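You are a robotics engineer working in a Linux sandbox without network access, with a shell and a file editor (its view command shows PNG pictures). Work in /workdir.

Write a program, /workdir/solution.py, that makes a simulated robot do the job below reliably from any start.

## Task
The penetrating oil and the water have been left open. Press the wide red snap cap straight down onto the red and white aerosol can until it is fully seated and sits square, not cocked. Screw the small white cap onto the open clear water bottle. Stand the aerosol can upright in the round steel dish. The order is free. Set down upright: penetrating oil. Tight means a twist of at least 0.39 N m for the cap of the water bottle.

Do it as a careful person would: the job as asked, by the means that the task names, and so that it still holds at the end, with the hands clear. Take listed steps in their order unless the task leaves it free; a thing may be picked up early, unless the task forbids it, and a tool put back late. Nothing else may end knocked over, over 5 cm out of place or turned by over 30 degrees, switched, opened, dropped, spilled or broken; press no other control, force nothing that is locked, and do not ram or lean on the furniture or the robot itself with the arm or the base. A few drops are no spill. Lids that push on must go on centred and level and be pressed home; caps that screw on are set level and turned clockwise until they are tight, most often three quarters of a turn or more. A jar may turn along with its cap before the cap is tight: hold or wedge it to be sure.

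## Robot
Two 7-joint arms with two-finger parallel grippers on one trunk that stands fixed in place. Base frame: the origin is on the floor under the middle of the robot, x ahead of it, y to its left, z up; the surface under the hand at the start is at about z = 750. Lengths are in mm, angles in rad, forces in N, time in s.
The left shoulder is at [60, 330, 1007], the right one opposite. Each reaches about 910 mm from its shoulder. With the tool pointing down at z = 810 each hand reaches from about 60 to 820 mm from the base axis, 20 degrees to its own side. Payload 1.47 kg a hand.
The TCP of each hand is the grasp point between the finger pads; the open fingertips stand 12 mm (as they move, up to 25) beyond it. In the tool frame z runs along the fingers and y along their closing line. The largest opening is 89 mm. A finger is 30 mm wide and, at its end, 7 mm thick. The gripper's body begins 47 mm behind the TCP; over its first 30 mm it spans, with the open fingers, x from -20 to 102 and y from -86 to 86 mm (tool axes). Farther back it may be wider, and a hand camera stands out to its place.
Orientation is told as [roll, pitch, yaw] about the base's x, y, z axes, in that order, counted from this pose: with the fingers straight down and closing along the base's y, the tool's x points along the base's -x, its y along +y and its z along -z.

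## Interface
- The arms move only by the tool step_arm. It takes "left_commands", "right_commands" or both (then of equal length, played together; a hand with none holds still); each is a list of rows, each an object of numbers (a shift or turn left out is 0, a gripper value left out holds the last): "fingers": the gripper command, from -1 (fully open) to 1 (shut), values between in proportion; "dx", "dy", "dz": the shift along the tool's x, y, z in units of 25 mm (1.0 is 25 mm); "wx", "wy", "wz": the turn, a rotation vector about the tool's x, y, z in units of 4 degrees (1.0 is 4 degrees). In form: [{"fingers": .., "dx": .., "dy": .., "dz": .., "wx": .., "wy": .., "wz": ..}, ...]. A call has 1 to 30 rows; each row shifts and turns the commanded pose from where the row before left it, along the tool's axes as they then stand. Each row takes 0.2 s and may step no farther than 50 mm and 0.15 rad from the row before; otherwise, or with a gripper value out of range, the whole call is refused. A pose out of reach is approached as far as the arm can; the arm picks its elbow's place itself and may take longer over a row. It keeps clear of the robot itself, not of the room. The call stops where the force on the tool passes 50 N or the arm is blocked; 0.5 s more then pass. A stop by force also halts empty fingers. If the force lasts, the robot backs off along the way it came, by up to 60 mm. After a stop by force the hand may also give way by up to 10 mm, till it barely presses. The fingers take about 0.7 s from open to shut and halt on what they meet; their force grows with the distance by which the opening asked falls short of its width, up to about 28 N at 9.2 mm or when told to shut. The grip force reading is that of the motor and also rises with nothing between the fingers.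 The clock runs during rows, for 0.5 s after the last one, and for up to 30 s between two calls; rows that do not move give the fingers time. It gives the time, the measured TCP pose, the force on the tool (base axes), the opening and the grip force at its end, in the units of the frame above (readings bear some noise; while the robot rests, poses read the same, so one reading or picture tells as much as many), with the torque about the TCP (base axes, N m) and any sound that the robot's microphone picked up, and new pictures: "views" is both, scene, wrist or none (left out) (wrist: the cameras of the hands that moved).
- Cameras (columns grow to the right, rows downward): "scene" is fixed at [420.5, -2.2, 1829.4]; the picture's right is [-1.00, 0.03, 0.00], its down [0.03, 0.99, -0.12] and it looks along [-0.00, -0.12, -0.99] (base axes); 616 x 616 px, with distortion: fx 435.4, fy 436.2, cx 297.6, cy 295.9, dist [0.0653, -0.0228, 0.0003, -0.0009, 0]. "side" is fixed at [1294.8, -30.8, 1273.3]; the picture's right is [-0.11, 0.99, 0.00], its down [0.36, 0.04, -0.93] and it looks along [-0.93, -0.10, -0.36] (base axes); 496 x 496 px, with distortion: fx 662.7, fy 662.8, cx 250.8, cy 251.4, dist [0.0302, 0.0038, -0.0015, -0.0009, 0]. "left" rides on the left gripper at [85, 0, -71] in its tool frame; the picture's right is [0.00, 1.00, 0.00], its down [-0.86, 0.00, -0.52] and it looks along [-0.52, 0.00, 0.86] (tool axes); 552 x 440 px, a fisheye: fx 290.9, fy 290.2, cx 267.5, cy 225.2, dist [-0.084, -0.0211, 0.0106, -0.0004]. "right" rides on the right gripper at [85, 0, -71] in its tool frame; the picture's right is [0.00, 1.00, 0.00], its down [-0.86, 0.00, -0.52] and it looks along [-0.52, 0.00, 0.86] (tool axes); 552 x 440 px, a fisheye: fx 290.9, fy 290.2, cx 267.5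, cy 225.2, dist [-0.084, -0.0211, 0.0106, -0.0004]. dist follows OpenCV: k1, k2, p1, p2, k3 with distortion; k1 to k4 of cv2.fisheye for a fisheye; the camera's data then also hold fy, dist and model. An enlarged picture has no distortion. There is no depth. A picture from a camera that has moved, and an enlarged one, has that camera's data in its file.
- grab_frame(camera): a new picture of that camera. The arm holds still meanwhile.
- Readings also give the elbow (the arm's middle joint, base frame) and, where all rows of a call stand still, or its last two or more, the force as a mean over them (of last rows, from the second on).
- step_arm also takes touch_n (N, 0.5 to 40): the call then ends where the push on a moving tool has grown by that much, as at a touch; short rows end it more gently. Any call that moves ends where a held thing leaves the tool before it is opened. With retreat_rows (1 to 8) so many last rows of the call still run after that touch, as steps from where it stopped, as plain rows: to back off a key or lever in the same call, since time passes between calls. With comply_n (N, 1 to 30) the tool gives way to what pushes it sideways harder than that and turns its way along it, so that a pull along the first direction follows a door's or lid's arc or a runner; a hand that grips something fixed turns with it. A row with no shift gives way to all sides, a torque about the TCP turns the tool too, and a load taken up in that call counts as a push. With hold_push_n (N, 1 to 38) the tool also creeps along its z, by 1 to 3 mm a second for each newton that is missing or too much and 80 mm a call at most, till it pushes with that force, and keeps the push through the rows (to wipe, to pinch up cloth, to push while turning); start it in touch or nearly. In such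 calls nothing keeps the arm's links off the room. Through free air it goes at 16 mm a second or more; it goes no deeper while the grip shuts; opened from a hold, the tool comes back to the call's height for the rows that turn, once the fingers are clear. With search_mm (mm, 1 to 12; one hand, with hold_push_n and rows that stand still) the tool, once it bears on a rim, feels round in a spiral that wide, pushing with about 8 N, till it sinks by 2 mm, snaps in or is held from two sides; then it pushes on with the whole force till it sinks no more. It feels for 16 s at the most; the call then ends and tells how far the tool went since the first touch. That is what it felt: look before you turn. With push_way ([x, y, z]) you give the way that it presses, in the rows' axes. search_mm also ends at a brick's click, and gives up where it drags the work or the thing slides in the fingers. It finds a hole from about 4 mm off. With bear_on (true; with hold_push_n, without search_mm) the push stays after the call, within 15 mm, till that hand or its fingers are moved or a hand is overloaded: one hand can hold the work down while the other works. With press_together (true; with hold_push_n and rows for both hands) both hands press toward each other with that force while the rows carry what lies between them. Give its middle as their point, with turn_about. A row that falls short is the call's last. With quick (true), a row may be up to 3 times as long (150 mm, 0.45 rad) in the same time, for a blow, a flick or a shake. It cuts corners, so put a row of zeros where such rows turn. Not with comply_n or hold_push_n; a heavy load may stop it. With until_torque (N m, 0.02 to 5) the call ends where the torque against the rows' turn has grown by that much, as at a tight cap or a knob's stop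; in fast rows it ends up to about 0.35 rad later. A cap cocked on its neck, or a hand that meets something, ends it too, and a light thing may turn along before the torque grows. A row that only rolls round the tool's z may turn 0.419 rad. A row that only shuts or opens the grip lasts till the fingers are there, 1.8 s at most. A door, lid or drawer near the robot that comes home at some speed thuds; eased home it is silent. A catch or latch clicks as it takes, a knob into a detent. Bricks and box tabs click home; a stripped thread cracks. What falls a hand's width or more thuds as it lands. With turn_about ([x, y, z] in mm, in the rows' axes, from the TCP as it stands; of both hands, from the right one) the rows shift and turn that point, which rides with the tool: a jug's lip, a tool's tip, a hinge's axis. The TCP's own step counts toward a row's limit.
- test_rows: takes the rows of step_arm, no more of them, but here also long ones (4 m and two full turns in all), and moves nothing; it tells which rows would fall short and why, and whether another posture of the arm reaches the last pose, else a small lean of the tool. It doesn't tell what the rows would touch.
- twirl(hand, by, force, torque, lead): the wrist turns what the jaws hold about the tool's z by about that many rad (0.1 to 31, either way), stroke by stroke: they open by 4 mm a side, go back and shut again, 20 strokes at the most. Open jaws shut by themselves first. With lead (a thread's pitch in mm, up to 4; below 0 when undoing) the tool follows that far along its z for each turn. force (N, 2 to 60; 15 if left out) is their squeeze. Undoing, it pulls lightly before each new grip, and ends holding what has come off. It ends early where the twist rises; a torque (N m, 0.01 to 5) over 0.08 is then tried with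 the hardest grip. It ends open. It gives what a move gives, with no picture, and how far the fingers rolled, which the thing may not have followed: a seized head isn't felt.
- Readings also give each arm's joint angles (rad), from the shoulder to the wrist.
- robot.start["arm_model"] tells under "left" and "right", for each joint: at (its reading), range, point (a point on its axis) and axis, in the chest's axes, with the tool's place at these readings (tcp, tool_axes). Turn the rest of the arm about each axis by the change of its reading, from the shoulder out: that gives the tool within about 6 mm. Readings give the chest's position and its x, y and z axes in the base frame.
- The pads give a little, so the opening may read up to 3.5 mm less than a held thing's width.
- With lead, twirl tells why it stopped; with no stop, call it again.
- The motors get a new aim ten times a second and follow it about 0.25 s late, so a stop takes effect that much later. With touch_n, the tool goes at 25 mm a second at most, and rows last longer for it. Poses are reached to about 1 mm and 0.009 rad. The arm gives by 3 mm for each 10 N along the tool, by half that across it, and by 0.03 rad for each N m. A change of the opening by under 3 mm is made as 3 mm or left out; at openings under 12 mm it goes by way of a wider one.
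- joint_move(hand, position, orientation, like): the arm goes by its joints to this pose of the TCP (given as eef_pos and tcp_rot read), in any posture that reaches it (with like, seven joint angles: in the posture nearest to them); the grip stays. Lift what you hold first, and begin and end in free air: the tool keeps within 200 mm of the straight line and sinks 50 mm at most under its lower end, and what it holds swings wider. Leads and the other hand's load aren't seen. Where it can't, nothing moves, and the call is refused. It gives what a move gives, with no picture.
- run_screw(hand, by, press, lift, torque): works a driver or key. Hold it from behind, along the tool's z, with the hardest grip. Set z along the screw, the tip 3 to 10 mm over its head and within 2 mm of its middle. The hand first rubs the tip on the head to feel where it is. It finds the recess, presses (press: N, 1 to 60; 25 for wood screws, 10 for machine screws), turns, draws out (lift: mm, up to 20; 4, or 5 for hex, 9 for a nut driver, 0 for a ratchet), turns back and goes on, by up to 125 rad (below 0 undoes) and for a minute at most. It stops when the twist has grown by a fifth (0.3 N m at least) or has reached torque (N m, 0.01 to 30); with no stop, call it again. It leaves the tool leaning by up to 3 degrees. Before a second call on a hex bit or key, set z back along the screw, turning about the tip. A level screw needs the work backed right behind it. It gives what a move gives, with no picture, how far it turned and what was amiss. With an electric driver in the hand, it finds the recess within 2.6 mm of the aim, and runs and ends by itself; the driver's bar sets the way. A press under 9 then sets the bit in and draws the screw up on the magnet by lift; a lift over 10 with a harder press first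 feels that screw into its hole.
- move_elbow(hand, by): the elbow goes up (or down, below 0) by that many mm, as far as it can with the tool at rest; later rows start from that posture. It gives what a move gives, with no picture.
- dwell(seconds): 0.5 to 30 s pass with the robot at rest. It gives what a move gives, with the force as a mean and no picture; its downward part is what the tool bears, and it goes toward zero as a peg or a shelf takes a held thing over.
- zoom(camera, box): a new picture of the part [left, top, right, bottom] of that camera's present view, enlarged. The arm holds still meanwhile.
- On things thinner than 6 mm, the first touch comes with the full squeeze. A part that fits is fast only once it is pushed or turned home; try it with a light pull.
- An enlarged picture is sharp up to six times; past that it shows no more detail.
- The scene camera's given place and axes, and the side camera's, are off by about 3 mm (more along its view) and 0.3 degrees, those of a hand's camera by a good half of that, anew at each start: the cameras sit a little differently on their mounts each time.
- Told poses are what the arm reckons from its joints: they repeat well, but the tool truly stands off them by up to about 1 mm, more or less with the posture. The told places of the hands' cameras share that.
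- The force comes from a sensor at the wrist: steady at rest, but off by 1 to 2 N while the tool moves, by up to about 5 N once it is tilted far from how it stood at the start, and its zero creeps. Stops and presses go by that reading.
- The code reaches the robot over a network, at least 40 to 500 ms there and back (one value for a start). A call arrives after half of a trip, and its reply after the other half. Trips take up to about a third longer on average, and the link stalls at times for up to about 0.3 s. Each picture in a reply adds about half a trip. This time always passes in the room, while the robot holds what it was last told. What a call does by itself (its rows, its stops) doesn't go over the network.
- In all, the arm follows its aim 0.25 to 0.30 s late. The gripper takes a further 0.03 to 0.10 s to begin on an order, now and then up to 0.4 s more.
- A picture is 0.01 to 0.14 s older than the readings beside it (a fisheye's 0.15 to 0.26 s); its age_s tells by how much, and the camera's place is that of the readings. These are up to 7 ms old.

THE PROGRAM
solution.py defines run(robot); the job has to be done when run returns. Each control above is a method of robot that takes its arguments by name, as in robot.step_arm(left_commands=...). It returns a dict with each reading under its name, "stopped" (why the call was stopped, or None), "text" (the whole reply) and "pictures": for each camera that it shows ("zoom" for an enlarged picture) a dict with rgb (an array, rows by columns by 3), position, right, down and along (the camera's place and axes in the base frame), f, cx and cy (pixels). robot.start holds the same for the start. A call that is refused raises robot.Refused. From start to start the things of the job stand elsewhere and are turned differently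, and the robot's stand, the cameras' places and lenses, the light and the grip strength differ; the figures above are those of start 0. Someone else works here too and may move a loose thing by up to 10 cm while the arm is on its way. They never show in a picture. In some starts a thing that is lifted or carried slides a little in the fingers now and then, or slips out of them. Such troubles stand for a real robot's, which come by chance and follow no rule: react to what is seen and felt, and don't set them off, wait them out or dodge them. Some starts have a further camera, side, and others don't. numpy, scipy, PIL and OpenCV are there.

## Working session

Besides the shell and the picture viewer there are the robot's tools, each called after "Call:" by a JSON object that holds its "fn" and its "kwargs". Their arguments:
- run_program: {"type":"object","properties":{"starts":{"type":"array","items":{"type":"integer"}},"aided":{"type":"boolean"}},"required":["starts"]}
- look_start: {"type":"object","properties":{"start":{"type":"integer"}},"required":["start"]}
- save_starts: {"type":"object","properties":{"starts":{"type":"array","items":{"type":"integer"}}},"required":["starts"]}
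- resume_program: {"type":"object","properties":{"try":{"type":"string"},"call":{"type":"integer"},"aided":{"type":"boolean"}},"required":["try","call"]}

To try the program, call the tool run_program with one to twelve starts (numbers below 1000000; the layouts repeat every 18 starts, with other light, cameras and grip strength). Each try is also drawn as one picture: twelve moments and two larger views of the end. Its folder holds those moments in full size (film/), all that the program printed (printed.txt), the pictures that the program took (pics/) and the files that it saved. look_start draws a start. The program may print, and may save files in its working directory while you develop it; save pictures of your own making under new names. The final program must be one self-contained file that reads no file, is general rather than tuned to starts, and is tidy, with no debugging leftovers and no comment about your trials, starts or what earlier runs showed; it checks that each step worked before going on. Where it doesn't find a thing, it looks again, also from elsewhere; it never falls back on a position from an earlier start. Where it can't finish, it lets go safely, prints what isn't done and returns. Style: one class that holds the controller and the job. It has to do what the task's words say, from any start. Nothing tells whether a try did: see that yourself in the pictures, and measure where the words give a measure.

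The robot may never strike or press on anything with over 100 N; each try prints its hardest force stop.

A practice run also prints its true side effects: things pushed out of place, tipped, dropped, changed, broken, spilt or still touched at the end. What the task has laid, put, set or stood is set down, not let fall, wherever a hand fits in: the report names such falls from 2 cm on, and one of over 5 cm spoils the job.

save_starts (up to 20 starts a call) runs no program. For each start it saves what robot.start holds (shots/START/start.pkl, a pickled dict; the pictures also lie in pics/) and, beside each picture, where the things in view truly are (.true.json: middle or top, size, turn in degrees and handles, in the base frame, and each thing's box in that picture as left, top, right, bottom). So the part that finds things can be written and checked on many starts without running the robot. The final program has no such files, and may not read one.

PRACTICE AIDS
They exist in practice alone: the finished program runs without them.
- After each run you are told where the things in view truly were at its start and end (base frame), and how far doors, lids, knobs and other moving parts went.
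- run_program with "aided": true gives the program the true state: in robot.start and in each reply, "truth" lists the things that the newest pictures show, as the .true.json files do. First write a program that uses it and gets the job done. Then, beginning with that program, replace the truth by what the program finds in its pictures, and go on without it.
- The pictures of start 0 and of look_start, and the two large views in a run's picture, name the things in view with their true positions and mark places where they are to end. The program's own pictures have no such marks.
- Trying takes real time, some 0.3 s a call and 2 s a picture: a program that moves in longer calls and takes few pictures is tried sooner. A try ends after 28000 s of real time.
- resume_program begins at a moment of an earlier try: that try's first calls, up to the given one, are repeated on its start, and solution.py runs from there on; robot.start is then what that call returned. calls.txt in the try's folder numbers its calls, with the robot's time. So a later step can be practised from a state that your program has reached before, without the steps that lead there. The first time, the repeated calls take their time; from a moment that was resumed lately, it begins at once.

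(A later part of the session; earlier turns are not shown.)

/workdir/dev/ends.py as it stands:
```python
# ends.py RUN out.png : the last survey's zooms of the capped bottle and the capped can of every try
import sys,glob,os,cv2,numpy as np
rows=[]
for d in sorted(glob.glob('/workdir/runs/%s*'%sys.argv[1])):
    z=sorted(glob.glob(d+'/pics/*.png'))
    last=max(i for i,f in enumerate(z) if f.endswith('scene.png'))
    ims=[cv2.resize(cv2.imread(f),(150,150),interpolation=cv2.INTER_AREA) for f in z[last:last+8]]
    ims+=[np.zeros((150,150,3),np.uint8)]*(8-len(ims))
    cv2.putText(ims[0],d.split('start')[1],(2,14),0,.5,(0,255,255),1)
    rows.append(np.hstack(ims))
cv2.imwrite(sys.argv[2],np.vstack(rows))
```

Call:
{"fn": "run_program", "kwargs": {"starts": [293,294,295,296,297,298,300,301,302,303,304,305]}}

```text
start 293: the program ran to its end; ended at 403 s after 213 calls; force stops 0; side effects: none; picture: runs/057_start293/film.png
truly, at the start (base frame, mm): penetrating oil can middle [732.0, -64.0, 831.0], turned 156.0 degrees; bottle of water middle [448.0, 85.0, 844.0], turned -24.0 degrees; nipple dish top [441.0, -163.0, 764.0], turned 27.0 degrees; steel parts dish middle [441.0, -163.0, 771.0], turned 27.0 degrees; lid middle [620.0, -90.0, 773.0], turned -90.0 degrees; spanner middle [635.0, -250.0, 754.0], turned -78.0 degrees; cap of the water bottle middle [560.0, 30.0, 758.0], turned -90.0 degrees
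truly, at the end (base frame, mm): penetrating oil can middle [444.0, -160.0, 845.0], turned 169.0 degrees; bottle of water middle [449.0, 86.0, 844.0], turned -26.0 degrees; nipple dish top [441.0, -163.0, 764.0], turned 27.0 degrees; lid middle [444.0, -160.0, 917.0], turned -66.0 degrees
truly, parts that move: spoke 4 anticlockwise of the valve hole turns from 0 (shut) to 25 (open) degrees: -0 at the start, -0 to -0 on the way, -0 at the end; spoke 2 anticlockwise of the valve hole turns from 0 (shut) to 25 (open) degrees: -0 at the start, -0 to -0 on the way, -0 at the end; spoke 3 anticlockwise of the valve hole turns from 0 (shut) to 25 (open) degrees: -0 at the start, -0 to -0 on the way, -0 at the end; spoke 5 anticlockwise of the valve hole turns from 0 (shut) to 25 (open) degrees: 0 at the start, 0 to 0 on the way, 0 at the end; kitchen scale tare button slides from 0 (shut) to 2 (open) mm: -0 at the start, -0 to -0 on the way, -0 at the end; degreaser spray trigger turns from 0 (shut) to 20 (open) degrees: -0 at the start, -0 to -0 on the way, -0 at the end; spoke 9 anticlockwise of the valve hole turns from 0 (shut) to 25 (open) degrees: 0 at the start, 0 to 0 on the way, 0 at the end; spoke 7 anticlockwise of the valve hole turns from 0 (shut) to 25 (open) degrees: 0 at the start, 0 to 0 on the way, 0 at the end
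the right hand fell short of its aim

start 294: the program ran to its end; ended at 331 s after 208 calls; force stops 0; side effects: none; picture: runs/057_start294/film.png
truly, at the start (base frame, mm): penetrating oil can middle [883.0, -157.0, 831.0], turned 155.0 degrees; bottle of water middle [532.0, 182.0, 844.0], turned 103.0 degrees; nipple dish top [428.0, 42.0, 764.0], turned -80.0 degrees; steel parts dish middle [428.0, 42.0, 771.0], turned -80.0 degrees; cap of the water bottle middle [610.0, 30.0, 758.0], turned -90.0 degrees
truly, at the end (base frame, mm): penetrating oil can middle [429.0, 42.0, 845.0], turned 135.0 degrees; bottle of water middle [532.0, 184.0, 844.0], turned 98.0 degrees; nipple dish top [428.0, 42.0, 764.0], turned -80.0 degrees
truly, parts that move: kitchen scale tare button slides from 0 (shut) to 2 (open) mm: -0 at the start, -0 to -0 on the way, -0 at the end; spoke 5 anticlockwise of the valve hole turns from 0 (shut) to 25 (open) degrees: 0 at the start, 0 to 0 on the way, 0 at the end; spoke 6 anticlockwise of the valve hole turns from 0 (shut) to 25 (open) degrees: -0 at the start, -0 to -0 on the way, -0 at the end; spoke 3 anticlockwise of the valve hole turns from 0 (shut) to 25 (open) degrees: -0 at the start, -0 to -0 on the way, -0 at the end; spoke 4 anticlockwise of the valve hole turns from 0 (shut) to 25 (open) degrees: -0 at the start, -0 to -0 on the way, -0 at the end; spoke 8 anticlockwise of the valve hole turns from 0 (shut) to 25 (open) degrees: 0 at the start, 0 to 0 on the way, 0 at the end; spoke 7 anticlockwise of the valve hole turns from 0 (shut) to 25 (open) degrees: 0 at the start, 0 to 0 on the way, 0 at the end; spoke 2 anticlockwise of the valve hole turns from 0 (shut) to 25 (open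) degrees: -0 at the start, -0 to -0 on the way, -0 at the end
the right hand was stopped in row 7 (right hand): the held thing left the tool; the commanded pose is now the measured one
the right hand does not hold the lid

start 295: the program ran to its end; ended at 270 s after 189 calls; force stops 0; side effects: none; picture: runs/057_start295/film.png
truly, at the start (base frame, mm): penetrating oil can middle [783.0, -49.0, 831.0], turned -25.0 degrees; bottle of water middle [557.0, 134.0, 844.0], turned -136.0 degrees; nipple dish top [474.0, -142.0, 764.0], turned -26.0 degrees; steel parts dish middle [474.0, -142.0, 771.0], turned -26.0 degrees
truly, at the end (base frame, mm): penetrating oil can middle [475.0, -142.0, 845.0], turned -52.0 degrees; bottle of water middle [558.0, 135.0, 844.0], turned -137.0 degrees; nipple dish top [474.0, -142.0, 764.0], turned -26.0 degrees
truly, parts that move: kitchen scale tare button slides from 0 (shut) to 2 (open) mm: -0 at the start, -0 to -0 on the way, -0 at the end; spoke 5 anticlockwise of the valve hole turns from 0 (shut) to 25 (open) degrees: 0 at the start, 0 to 0 on the way, 0 at the end; spoke 6 anticlockwise of the valve hole turns from 0 (shut) to 25 (open) degrees: -0 at the start, -0 to -0 on the way, -0 at the end; spoke 3 anticlockwise of the valve hole turns from 0 (shut) to 25 (open) degrees: -0 at the start, -0 to -0 on the way, -0 at the end; spoke 8 anticlockwise of the valve hole turns from 0 (shut) to 25 (open) degrees: 0 at the start, 0 to 0 on the way, 0 at the end; spoke 7 anticlockwise of the valve hole turns from 0 (shut) to 25 (open) degrees: 0 at the start, 0 to 0 on the way, 0 at the end; spoke 9 anticlockwise of the valve hole turns from 0 (shut) to 25 (open) degrees: 0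 at the start, 0 to 0 on the way, 0 at the end

start 296: the program ran to its end; ended at 385 s after 216 calls; force stops 0; side effects: none; picture: runs/057_start296/film.png
truly, at the start (base frame, mm): penetrating oil can middle [774.0, 21.0, 831.0], turned -49.0 degrees; bottle of water middle [416.0, 151.0, 844.0], turned 93.0 degrees; nipple dish top [333.0, -133.0, 764.0], turned 59.0 degrees; steel parts dish middle [333.0, -133.0, 771.0], turned 59.0 degrees; spanner middle [535.0, -200.0, 754.0], turned -78.0 degrees; lid middle [520.0, -40.0, 773.0], turned -90.0 degrees; axle nut middle [640.0, -135.0, 754.0], turned -90.0 degrees; cap of the water bottle middle [460.0, 80.0, 758.0], turned -90.0 degrees; oily sprocket middle [675.0, -270.0, 751.0], turned -90.0 degrees; spoke nipple middle [594.0, 376.0, 878.0], turned 31.0 degrees; kitchen scale tare button middle [544.0, -475.0, 769.0], slid to -0.0 (shut 0.0, open 2.0); spoke nipple middle [618.0, 350.0, 875.0], turned 34.0 degrees; kitchen scale middle [630.0, -420.0, 759.0], turned -90.0 degrees; spoke nipple middle [575.0, 406.0, 878.0], turned 32.0 degrees
truly, at the end (base frame, mm): penetrating oil can middle [334.0, -136.0, 845.0], turned -71.0 degrees; bottle of water middle [417.0, 151.0, 844.0], turned 93.0 degrees; nipple dish top [333.0, -133.0, 764.0], turned 59.0 degrees; spoke nipple middle [563.0, 440.0, 876.0], turned 37.0 degrees; spoke nipple middle [575.0, 406.0, 878.0], turned 32.0 degrees; spoke nipple middle [594.0, 376.0, 878.0], turned 31.0 degrees; spoke 4 anticlockwise of the valve hole middle [628.0, 468.0, 867.0], turned to -0.0 degrees (shut 0.0, open 25.0); spoke 2 anticlockwise of the valve hole middle [627.0, 483.0, 862.0], turned to -0.0 degrees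 (shut 0.0, open 25.0); spoke 3 anticlockwise of the valve hole middle [621.0, 458.0, 842.0], turned to -0.0 degrees (shut 0.0, open 25.0); cap of the water bottle middle [417.0, 151.0, 934.0], turned -27.0 degrees; spoke 5 anticlockwise of the valve hole middle [624.0, 442.0, 842.0], turned to 0.0 degrees (shut 0.0, open 25.0); spoke nipple middle [618.0, 350.0, 875.0], turned 34.0 degrees; kitchen scale tare button middle [544.0, -475.0, 769.0], slid to -0.0 (shut 0.0, open 2.0); lid middle [334.0, -136.0, 917.0], turned -109.0 degrees; spoke 1 anticlockwise of the valve hole middle [633.0, 519.0, 825.0], turned to -0.0 degrees (shut 0.0, open 25.0); spoke 28 anticlockwise of the valve hole middle [653.0, 540.0, 846.0], turned to -0.0 degrees (shut 0.0, open 25.0)
truly, parts that move: kitchen scale tare button slides from 0 (shut) to 2 (open) mm: -0 at the start, -0 to -0 on the way, -0 at the end; spoke 6 anticlockwise of the valve hole turns from 0 (shut) to 25 (open) degrees: -0 at the start, -0 to -0 on the way, -0 at the end; spoke 4 anticlockwise of the valve hole turns from 0 (shut) to 25 (open) degrees: -0 at the start, -0 to -0 on the way, -0 at the end; spoke 2 anticlockwise of the valve hole turns from 0 (shut) to 25 (open) degrees: -0 at the start, -0 to -0 on the way, -0 at the end; spoke 5 anticlockwise of the valve hole turns from 0 (shut) to 25 (open) degrees: 0 at the start, 0 to 0 on the way, 0 at the end; spoke 3 anticlockwise of the valve hole turns from 0 (shut) to 25 (open) degrees: -0 at the start, -0 to -0 on the way, -0 at the end; spoke 1 anticlockwise of the valve hole turns from 0 (shut) to 25 (open) degrees: -0 at the start, -0 to -0 on the way, -0 at the end; spoke 28 anticlockwise of the valve hole turns from 0 (shut) to 25 (open) degrees: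 -0 at the start, -0 to -0 on the way, -0 at the end

start 297: the program ran to its end; ended at 286 s after 190 calls; force stops 0; side effects: none; picture: runs/057_start297/film.png
truly, at the start (base frame, mm): penetrating oil can middle [737.0, -120.0, 831.0], turned -124.0 degrees; bottle of water middle [423.0, 86.0, 844.0], turned -169.0 degrees; nipple dish top [442.0, -209.0, 764.0], turned -77.0 degrees; steel parts dish middle [442.0, -209.0, 771.0], turned -77.0 degrees
truly, at the end (base frame, mm): penetrating oil can middle [444.0, -208.0, 845.0], turned -131.0 degrees; bottle of water middle [423.0, 85.0, 844.0], turned -172.0 degrees; nipple dish top [442.0, -209.0, 764.0], turned -77.0 degrees; lid middle [444.0, -208.0, 917.0], turned -98.0 degrees
truly, parts that move: spoke 2 anticlockwise of the valve hole turns from 0 (shut) to 25 (open) degrees: -0 at the start, -0 to -0 on the way, -0 at the end; kitchen scale tare button slides from 0 (shut) to 2 (open) mm: -0 at the start, -0 to -0 on the way, -0 at the end; spoke 9 anticlockwise of the valve hole turns from 0 (shut) to 25 (open) degrees: 0 at the start, 0 to 0 on the way, 0 at the end; spoke 28 anticlockwise of the valve hole turns from 0 (shut) to 25 (open) degrees: -0 at the start, -0 to -0 on the way, -0 at the end; spoke 12 anticlockwise of the valve hole turns from 0 (shut) to 25 (open) degrees: 0 at the start, 0 to 0 on the way, 0 at the end; wheel axle turns from 0 (shut) to 360 (open) degrees: 0 at the start, 0 to 0 on the way, 0 at the end; spoke 14 anticlockwise of the valve hole turns from 0 (shut) to 25 (open) degrees: 0 at the start, 0 to 0 on the way, 0 at the end; degreaser spray trigger turns from 0 (shut) to 20 (open) degrees: -0 at the start, -0 to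 -0 on the way, -0 at the end

start 298: the program ran to its end; ended at 297 s after 183 calls; force stops 0; side effects: none; picture: runs/057_start298/film.png
truly, at the start (base frame, mm): penetrating oil can middle [720.0, -146.0, 831.0], turned -133.0 degrees; bottle of water middle [313.0, 194.0, 844.0], turned 143.0 degrees; nipple dish top [299.0, -78.0, 764.0], turned 32.0 degrees; spoke nipple middle [575.0, 306.0, 878.0], turned 32.0 degrees; spoke nipple middle [563.0, 340.0, 876.0], turned 37.0 degrees; spoke nipple middle [558.0, 374.0, 870.0], turned 27.0 degrees; steel parts dish middle [299.0, -78.0, 771.0], turned 32.0 degrees; lid middle [520.0, -140.0, 773.0], turned -90.0 degrees; cap of the water bottle middle [460.0, -20.0, 758.0], turned -90.0 degrees; spoke nipple middle [561.0, 409.0, 863.0], turned 42.0 degrees; spoke 6 anticlockwise of the valve hole middle [656.0, 309.0, 867.0], turned to -0.0 degrees (shut 0.0, open 25.0); spoke 8 anticlockwise of the valve hole middle [669.0, 299.0, 868.0], turned to 0.0 degrees (shut 0.0, open 25.0); spoke 4 anticlockwise of the valve hole middle [628.0, 367.0, 867.0], turned to -0.0 degrees (shut 0.0, open 25.0); spoke 5 anticlockwise of the valve hole middle [624.0, 342.0, 842.0], turned to 0.0 degrees (shut 0.0, open 25.0); spoke 3 anticlockwise of the valve hole middle [621.0, 358.0, 842.0], turned to -0.0 degrees (shut 0.0, open 25.0); spoke 7 anticlockwise of the valve hole middle [665.0, 292.0, 842.0], turned to 0.0 degrees (shut 0.0, open 25.0)
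truly, at the end (base frame, mm): penetrating oil can middle [302.0, -80.0, 845.0], turned -155.0 degrees; bottle of water middle [312.0, 194.0, 844.0], turned 140.0 degrees; nipple dish top [299.0, -78.0, 764.0], turned 32.0 degrees; cap of the water bottle middle [312.0, 194.0, 934.0], turned 20.0 degrees; spoke nipple middle [561.0, 409.0, 863.0], turned 42.0 degrees; spoke nipple middle [558.0, 374.0, 870.0], turned 27.0 degrees; spoke nipple middle [572.0, 442.0, 853.0], turned 23.0 degrees; spoke nipple middle [563.0, 340.0, 876.0], turned 37.0 degrees; spoke nipple middle [575.0, 306.0, 878.0], turned 32.0 degrees; kitchen scale tare button middle [544.0, -575.0, 769.0], slid to -0.0 (shut 0.0, open 2.0); spoke 2 anticlockwise of the valve hole middle [627.0, 383.0, 862.0], turned to -0.0 degrees (shut 0.0, open 25.0); spoke 4 anticlockwise of the valve hole middle [628.0, 367.0, 867.0], turned to -0.0 degrees (shut 0.0, open 25.0)
truly, parts that move: spoke 6 anticlockwise of the valve hole turns from 0 (shut) to 25 (open) degrees: -0 at the start, -0 to -0 on the way, -0 at the end; spoke 8 anticlockwise of the valve hole turns from 0 (shut) to 25 (open) degrees: 0 at the start, 0 to 0 on the way, 0 at the end; spoke 4 anticlockwise of the valve hole turns from 0 (shut) to 25 (open) degrees: -0 at the start, -0 to -0 on the way, -0 at the end; spoke 5 anticlockwise of the valve hole turns from 0 (shut) to 25 (open) degrees: 0 at the start, 0 to 0 on the way, 0 at the end; spoke 3 anticlockwise of the valve hole turns from 0 (shut) to 25 (open) degrees: -0 at the start, -0 to -0 on the way, -0 at the end; spoke 7 anticlockwise of the valve hole turns from 0 (shut) to 25 (open) degrees: 0 at the start, 0 to 0 on the way, 0 at the end; spoke 2 anticlockwise of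 the valve hole turns from 0 (shut) to 25 (open) degrees: -0 at the start, -0 to -0 on the way, -0 at the end; spoke 9 anticlockwise of the valve hole turns from 0 (shut) to 25 (open) degrees: 0 at the start, 0 to 0 on the way, 0 at the end

start 300: the program ran to its end; ended at 336 s after 198 calls; force stops 0; side effects: none; picture: runs/057_start300/film.png
truly, at the start (base frame, mm): penetrating oil can middle [784.0, -19.0, 831.0], turned -38.0 degrees; bottle of water middle [299.0, 122.0, 844.0], turned 178.0 degrees; nipple dish top [273.0, -110.0, 764.0], turned -124.0 degrees; steel parts dish middle [273.0, -110.0, 771.0], turned -124.0 degrees; cap of the water bottle middle [460.0, 80.0, 758.0], turned -90.0 degrees; spoke 6 anticlockwise of the valve hole middle [656.0, 409.0, 867.0], turned to -0.0 degrees (shut 0.0, open 25.0); spoke 8 anticlockwise of the valve hole middle [669.0, 399.0, 868.0], turned to 0.0 degrees (shut 0.0, open 25.0); lid middle [520.0, -40.0, 773.0], turned -90.0 degrees; spoke 5 anticlockwise of the valve hole middle [624.0, 442.0, 842.0], turned to 0.0 degrees (shut 0.0, open 25.0); spoke 4 anticlockwise of the valve hole middle [628.0, 467.0, 867.0], turned to -0.0 degrees (shut 0.0, open 25.0); spoke 7 anticlockwise of the valve hole middle [665.0, 392.0, 842.0], turned to 0.0 degrees (shut 0.0, open 25.0); spoke 3 anticlockwise of the valve hole middle [621.0, 458.0, 842.0], turned to -0.0 degrees (shut 0.0, open 25.0); spoke 9 anticlockwise of the valve hole middle [678.0, 384.0, 836.0], turned to 0.0 degrees (shut 0.0, open 25.0); spanner middle [535.0, -200.0, 754.0], turned -78.0 degrees; spoke 2 anticlockwise of the valve hole middle [627.0, 483.0, 862.0], turned to -0.0 degrees (shut 0.0, open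 25.0); spoke 10 anticlockwise of the valve hole middle [728.0, 383.0, 850.0], turned to 0.0 degrees (shut 0.0, open 25.0)
truly, at the end (base frame, mm): penetrating oil can middle [275.0, -109.0, 845.0], turned -96.0 degrees; bottle of water middle [300.0, 122.0, 844.0], turned 180.0 degrees; nipple dish top [273.0, -110.0, 764.0], turned -124.0 degrees; spoke 4 anticlockwise of the valve hole middle [628.0, 467.0, 867.0], turned to -0.0 degrees (shut 0.0, open 25.0); spoke 2 anticlockwise of the valve hole middle [627.0, 483.0, 862.0], turned to -0.0 degrees (shut 0.0, open 25.0); spoke 3 anticlockwise of the valve hole middle [621.0, 458.0, 842.0], turned to -0.0 degrees (shut 0.0, open 25.0); spoke 5 anticlockwise of the valve hole middle [624.0, 442.0, 842.0], turned to 0.0 degrees (shut 0.0, open 25.0); kitchen scale tare button middle [544.0, -475.0, 769.0], slid to -0.0 (shut 0.0, open 2.0); cap of the water bottle middle [300.0, 122.0, 934.0], turned 7.0 degrees; spoke 1 anticlockwise of the valve hole middle [633.0, 519.0, 825.0], turned to -0.0 degrees (shut 0.0, open 25.0); spoke 28 anticlockwise of the valve hole middle [653.0, 539.0, 846.0], turned to -0.0 degrees (shut 0.0, open 25.0)
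truly, parts that move: spoke 6 anticlockwise of the valve hole turns from 0 (shut) to 25 (open) degrees: -0 at the start, -0 to -0 on the way, -0 at the end; spoke 8 anticlockwise of the valve hole turns from 0 (shut) to 25 (open) degrees: 0 at the start, 0 to 0 on the way, 0 at the end; spoke 5 anticlockwise of the valve hole turns from 0 (shut) to 25 (open) degrees: 0 at the start, 0 to 0 on the way, 0 at the end; spoke 4 anticlockwise of the valve hole turns from 0 (shut) to 25 (open) degrees: -0 at the start, -0 to -0 on the way, -0 at the end; spoke 7 anticlockwise of the valve hole turns from 0 (shut) to 25 (open) degrees: 0 at the start, 0 to 0 on the way, 0 at the end; spoke 3 anticlockwise of the valve hole turns from 0 (shut) to 25 (open) degrees: -0 at the start, -0 to -0 on the way, -0 at the end; spoke 9 anticlockwise of the valve hole turns from 0 (shut) to 25 (open) degrees: 0 at the start, 0 to 0 on the way, 0 at the end; spoke 2 anticlockwise of the valve hole turns from 0 (shut) to 25 (open) degrees: -0 at the start, -0 to -0 on the way, -0 at the end

start 301: the program ran to its end; ended at 318 s after 188 calls; force stops 0; side effects: none; picture: runs/057_start301/film.png
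truly, at the start (base frame, mm): penetrating oil can middle [678.0, 9.0, 831.0], turned 100.0 degrees; bottle of water middle [507.0, 304.0, 844.0], turned -168.0 degrees; nipple dish top [413.0, -32.0, 764.0], turned -67.0 degrees; steel parts dish middle [413.0, -32.0, 771.0], turned -67.0 degrees; spoke nipple middle [719.0, 300.0, 875.0], turned 34.0 degrees; lid middle [620.0, -90.0, 773.0], turned -90.0 degrees; cap of the water bottle middle [560.0, 30.0, 758.0], turned -90.0 degrees; spoke nipple middle [748.0, 281.0, 870.0], turned 22.0 degrees; spoke 4 anticlockwise of the valve hole middle [728.0, 417.0, 867.0], turned to -0.0 degrees (shut 0.0, open 25.0); spoke 2 anticlockwise of the valve hole middle [727.0, 433.0, 862.0], turned to -0.0 degrees (shut 0.0, open 25.0); spanner middle [635.0, -250.0, 754.0], turned -78.0 degrees
truly, at the end (base frame, mm): penetrating oil can middle [416.0, -31.0, 845.0], turned 72.0 degrees; bottle of water middle [506.0, 306.0, 844.0], turned -165.0 degrees; nipple dish top [413.0, -32.0, 764.0], turned -67.0 degrees; cap of the water bottle middle [506.0, 306.0, 934.0], turned 32.0 degrees
truly, parts that move: spoke 4 anticlockwise of the valve hole turns from 0 (shut) to 25 (open) degrees: -0 at the start, -0 to -0 on the way, -0 at the end; spoke 2 anticlockwise of the valve hole turns from 0 (shut) to 25 (open) degrees: -0 at the start, -0 to -0 on the way, -0 at the end; kitchen scale tare button slides from 0 (shut) to 2 (open) mm: -0 at the start, -0 to -0 on the way, -0 at the end; degreaser spray trigger turns from 0 (shut) to 20 (open) degrees: -0 at the start, -0 to -0 on the way, -0 at the end; spoke 8 anticlockwise of the valve hole turns from 0 (shut) to 25 (open) degrees: 0 at the start, 0 to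 0 on the way, 0 at the end; spoke 7 anticlockwise of the valve hole turns from 0 (shut) to 25 (open) degrees: 0 at the start, 0 to 0 on the way, 0 at the end; spoke 9 anticlockwise of the valve hole turns from 0 (shut) to 25 (open) degrees: 0 at the start, 0 to 0 on the way, 0 at the end; spoke 28 anticlockwise of the valve hole turns from 0 (shut) to 25 (open) degrees: -0 at the start, -0 to -0 on the way, -0 at the end

start 302: the program ran to its end; ended at 378 s after 195 calls; force stops 0; side effects: none; picture: runs/057_start302/film.png
truly, at the start (base frame, mm): penetrating oil can middle [759.0, -137.0, 831.0], turned 19.0 degrees; bottle of water middle [443.0, 68.0, 844.0], turned -131.0 degrees; nipple dish top [451.0, -120.0, 764.0], turned 79.0 degrees; steel parts dish middle [451.0, -120.0, 771.0], turned 79.0 degrees; lid middle [670.0, -140.0, 773.0], turned -90.0 degrees; cap of the water bottle middle [610.0, -20.0, 758.0], turned -90.0 degrees; spanner middle [685.0, -300.0, 754.0], turned -78.0 degrees
truly, at the end (base frame, mm): penetrating oil can middle [452.0, -119.0, 845.0], turned -6.0 degrees; bottle of water middle [443.0, 69.0, 844.0], turned -131.0 degrees; nipple dish top [451.0, -120.0, 764.0], turned 79.0 degrees
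truly, parts that move: spoke 4 anticlockwise of the valve hole turns from 0 (shut) to 25 (open) degrees: -0 at the start, -0 to -0 on the way, -0 at the end; spoke 2 anticlockwise of the valve hole turns from 0 (shut) to 25 (open) degrees: -0 at the start, -0 to -0 on the way, -0 at the end; spoke 3 anticlockwise of the valve hole turns from 0 (shut) to 25 (open) degrees: -0 at the start, -0 to -0 on the way, -0 at the end; spoke 5 anticlockwise of the valve hole turns from 0 (shut) to 25 (open) degrees: 0 at the start, 0 to 0 on the way, 0 at the end; spoke 6 anticlockwise of the valve hole turns from 0 (shut) to 25 (open) degrees: -0 at the start, -0 to -0 on the way, -0 at the end; spoke 7 anticlockwise of the valve hole turns from 0 (shut) to 25 (open) degrees: 0 at the start, 0 to 0 on the way, 0 at the end; spoke 8 anticlockwise of the valve hole turns from 0 (shut) to 25 (open) degrees: 0 at the start, 0 to 0 on the way, 0 at the end; spoke 28 anticlockwise of the valve hole turns from 0 (shut) to 25 (open) degrees: -0 at the start, -0 to -0 on the way, -0 at the end

start 303: the program ran to its end; ended at 389 s after 239 calls; force stops 0; side effects: none; picture: runs/057_start303/film.png
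truly, at the start (base frame, mm): penetrating oil can middle [821.0, -111.0, 831.0], turned -150.0 degrees; bottle of water middle [267.0, 81.0, 844.0], turned 139.0 degrees; nipple dish top [336.0, -123.0, 764.0], turned 88.0 degrees; steel parts dish middle [336.0, -123.0, 771.0], turned 88.0 degrees; lid middle [520.0, -140.0, 773.0], turned -90.0 degrees; cap of the water bottle middle [460.0, -20.0, 758.0], turned -90.0 degrees; spanner middle [535.0, -300.0, 754.0], turned -78.0 degrees
truly, at the end (base frame, mm): penetrating oil can middle [338.0, -123.0, 845.0], turned -149.0 degrees; bottle of water middle [266.0, 82.0, 844.0], turned 137.0 degrees; nipple dish top [336.0, -123.0, 764.0], turned 88.0 degrees; spoke nipple middle [561.0, 409.0, 863.0], turned 42.0 degrees; spoke nipple middle [558.0, 374.0, 870.0], turned 27.0 degrees; spoke nipple middle [572.0, 442.0, 853.0], turned 23.0 degrees; spoke nipple middle [589.0, 471.0, 843.0], turned 46.0 degrees; kitchen scale tare button middle [544.0, -575.0, 769.0], slid to -0.0 (shut 0.0, open 2.0); spoke 2 anticlockwise of the valve hole middle [627.0, 383.0, 862.0], turned to -0.0 degrees (shut 0.0, open 25.0); spoke 4 anticlockwise of the valve hole middle [628.0, 367.0, 867.0], turned to -0.0 degrees (shut 0.0, open 25.0)
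truly, parts that move: spoke 6 anticlockwise of the valve hole turns from 0 (shut) to 25 (open) degrees: -0 at the start, -0 to -0 on the way, -0 at the end; spoke 4 anticlockwise of the valve hole turns from 0 (shut) to 25 (open) degrees: -0 at the start, -0 to -0 on the way, -0 at the end; spoke 8 anticlockwise of the valve hole turns from 0 (shut) to 25 (open) degrees: 0 at the start, 0 to 0 on the way, 0 at the end; spoke 5 anticlockwise of the valve hole turns from 0 (shut) to 25 (open) degrees: 0 at the start, 0 to 0 on the way, 0 at the end; spoke 2 anticlockwise of the valve hole turns from 0 (shut) to 25 (open) degrees: -0 at the start, -0 to -0 on the way, -0 at the end; spoke 3 anticlockwise of the valve hole turns from 0 (shut) to 25 (open) degrees: -0 at the start, -0 to -0 on the way, -0 at the end; spoke 7 anticlockwise of the valve hole turns from 0 (shut) to 25 (open) degrees: 0 at the start, 0 to 0 on the way, 0 at the end; spoke 28 anticlockwise of the valve hole turns from 0 (shut) to 25 (open) degrees: -0 at the start, -0 to -0 on the way, -0 at the end
the right hand was stopped in row 7 (right hand): the held thing left the tool; the commanded pose is now the measured one
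the right hand does not hold the cap

start 304: the program ran to its end; ended at 302 s after 187 calls; force stops 0; side effects: none; picture: runs/057_start304/film.png
truly, at the start (base frame, mm): penetrating oil can middle [780.0, -83.0, 831.0], turned -30.0 degrees; bottle of water middle [537.0, 133.0, 844.0], turned -64.0 degrees; nipple dish top [472.0, -100.0, 764.0], turned 164.0 degrees; steel parts dish middle [472.0, -100.0, 771.0], turned 164.0 degrees; lid middle [670.0, -90.0, 773.0], turned -90.0 degrees; cap of the water bottle middle [610.0, 30.0, 758.0], turned -90.0 degrees
truly, at the end (base frame, mm): penetrating oil can middle [473.0, -100.0, 845.0], turned -25.0 degrees; bottle of water middle [538.0, 134.0, 844.0], turned -65.0 degrees; nipple dish top [472.0, -100.0, 764.0], turned 164.0 degrees
truly, parts that move: spoke 6 anticlockwise of the valve hole turns from 0 (shut) to 25 (open) degrees: -0 at the start, -0 to -0 on the way, -0 at the end; spoke 5 anticlockwise of the valve hole turns from 0 (shut) to 25 (open) degrees: 0 at the start, 0 to 0 on the way, 0 at the end; spoke 8 anticlockwise of the valve hole turns from 0 (shut) to 25 (open) degrees: 0 at the start, 0 to 0 on the way, 0 at the end; spoke 3 anticlockwise of the valve hole turns from 0 (shut) to 25 (open) degrees: -0 at the start, -0 to -0 on the way, -0 at the end; spoke 4 anticlockwise of the valve hole turns from 0 (shut) to 25 (open) degrees: -0 at the start, -0 to -0 on the way, -0 at the end; spoke 7 anticlockwise of the valve hole turns from 0 (shut) to 25 (open) degrees: 0 at the start, 0 to 0 on the way, 0 at the end; spoke 2 anticlockwise of the valve hole turns from 0 (shut) to 25 (open) degrees: -0 at the start, -0 to -0 on the way, -0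 at the end; spoke 9 anticlockwise of the valve hole turns from 0 (shut) to 25 (open) degrees: 0 at the start, 0 to 0 on the way, 0 at the end

start 305: the program ran to its end; ended at 437 s after 255 calls; force stops 0; side effects: none; picture: runs/057_start305/film.png
truly, at the start (base frame, mm): penetrating oil can middle [814.0, -166.0, 831.0], turned -145.0 degrees; bottle of water middle [491.0, 45.0, 844.0], turned 158.0 degrees; nipple dish top [357.0, -201.0, 764.0], turned -89.0 degrees; cap of the water bottle middle [560.0, 30.0, 758.0], turned -90.0 degrees; steel parts dish middle [357.0, -201.0, 771.0], turned -89.0 degrees
truly, at the end (base frame, mm): penetrating oil can middle [359.0, -194.0, 845.0], turned -89.0 degrees; bottle of water middle [492.0, 45.0, 844.0], turned 155.0 degrees; nipple dish top [357.0, -201.0, 764.0], turned -89.0 degrees; lid middle [359.0, -194.0, 917.0], turned -18.0 degrees
truly, parts that move: spoke 4 anticlockwise of the valve hole turns from 0 (shut) to 25 (open) degrees: -0 at the start, -0 to -0 on the way, -0 at the end; spoke 6 anticlockwise of the valve hole turns from 0 (shut) to 25 (open) degrees: -0 at the start, -0 to -0 on the way, -0 at the end; spoke 5 anticlockwise of the valve hole turns from 0 (shut) to 25 (open) degrees: 0 at the start, 0 to 0 on the way, 0 at the end; spoke 3 anticlockwise of the valve hole turns from 0 (shut) to 25 (open) degrees: -0 at the start, -0 to -0 on the way, -0 at the end; spoke 8 anticlockwise of the valve hole turns from 0 (shut) to 25 (open) degrees: 0 at the start, 0 to 0 on the way, 0 at the end; spoke 2 anticlockwise of the valve hole turns from 0 (shut) to 25 (open) degrees: -0 at the start, -0 to -0 on the way, -0 at the end; kitchen scale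 tare button slides from 0 (shut) to 2 (open) mm: -0 at the start, -0 to -0 on the way, -0 at the end; spoke 7 anticlockwise of the valve hole turns from 0 (shut) to 25 (open) degrees: 0 at the start, 0 to 0 on the way, 0 at the end
the right hand was stopped in row 1 (right hand): the held thing left the tool; the commanded pose is now the measured one
the right hand does not hold the cap
```

```bash
cd /workdir; cmp solution.py runs/057_start305/solution.py && echo "solution is the tested file"; grep -c "Not done" runs/057_*/printed.txt | tr '\n' ' '; echo; grep -nE "open\(|import |truth|/workdir|start [0-9]|trial" solution.py; grep -c "^class " solution.py; python3 dev/ends.py 057 /tmp/ends.png; python3 -c "
import cv2; i=cv2.imread('/tmp/ends.png'); cv2.imwrite('/tmp/ends.png',cv2.resize(i,None,fx=.75,fy=.75,interpolation=cv2.INTER_AREA))"
```

```text
solution is the tested file
runs/057_start293/printed.txt:0 runs/057_start294/printed.txt:0 runs/057_start295/printed.txt:0 runs/057_start296/printed.txt:0 runs/057_start297/printed.txt:0 runs/057_start298/printed.txt:0 runs/057_start300/printed.txt:0 runs/057_start301/printed.txt:0 runs/057_start302/printed.txt:0 runs/057_start303/printed.txt:0 runs/057_start304/printed.txt:0 runs/057_start305/printed.txt:0 
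9:from types import SimpleNamespace
11:import cv2
12:import numpy as np
13:from scipy import ndimage
14:from scipy.spatial.transform import Rotation
1
```

View /tmp/ends.png

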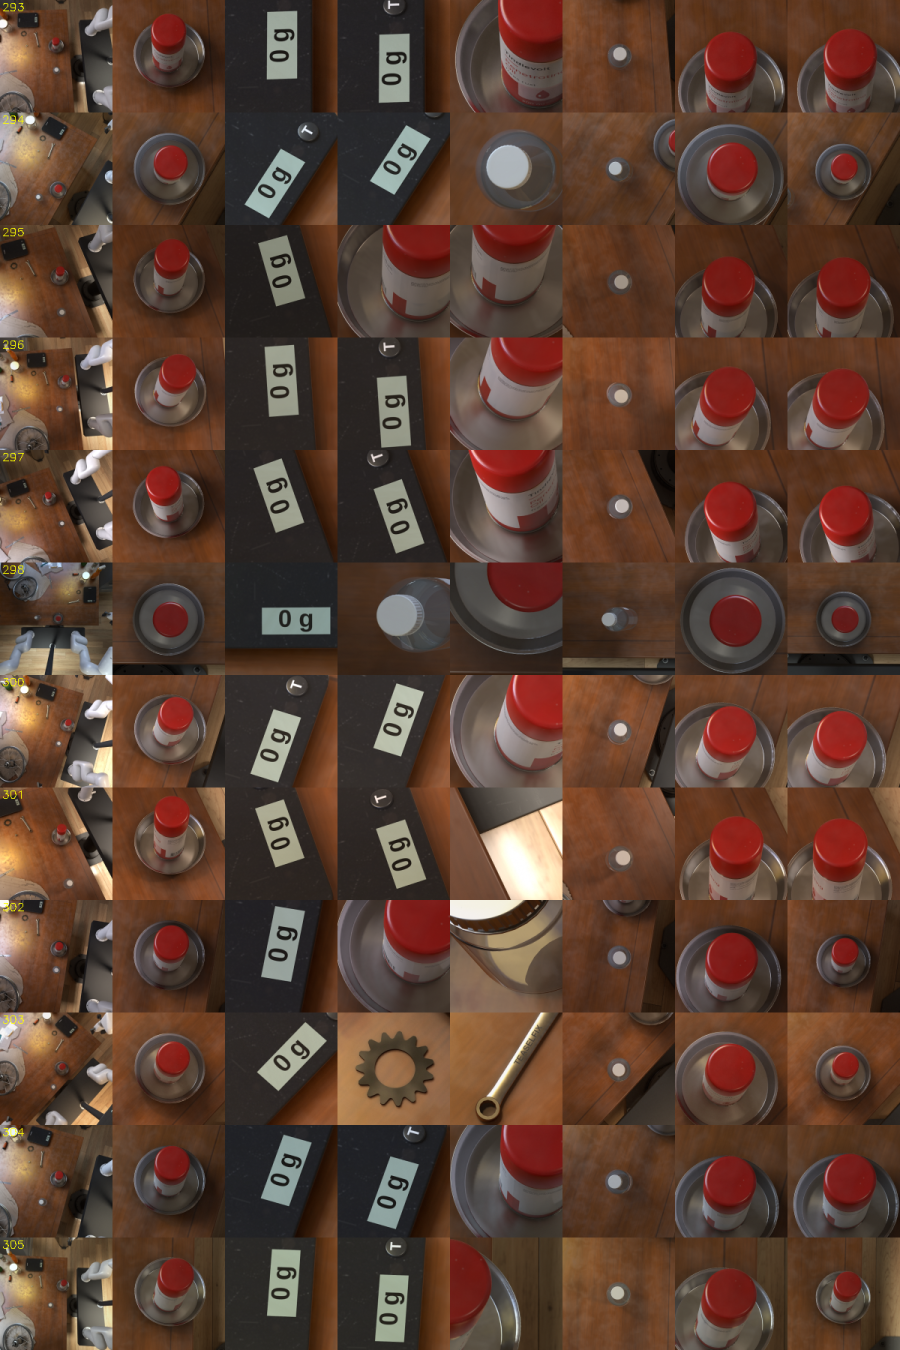

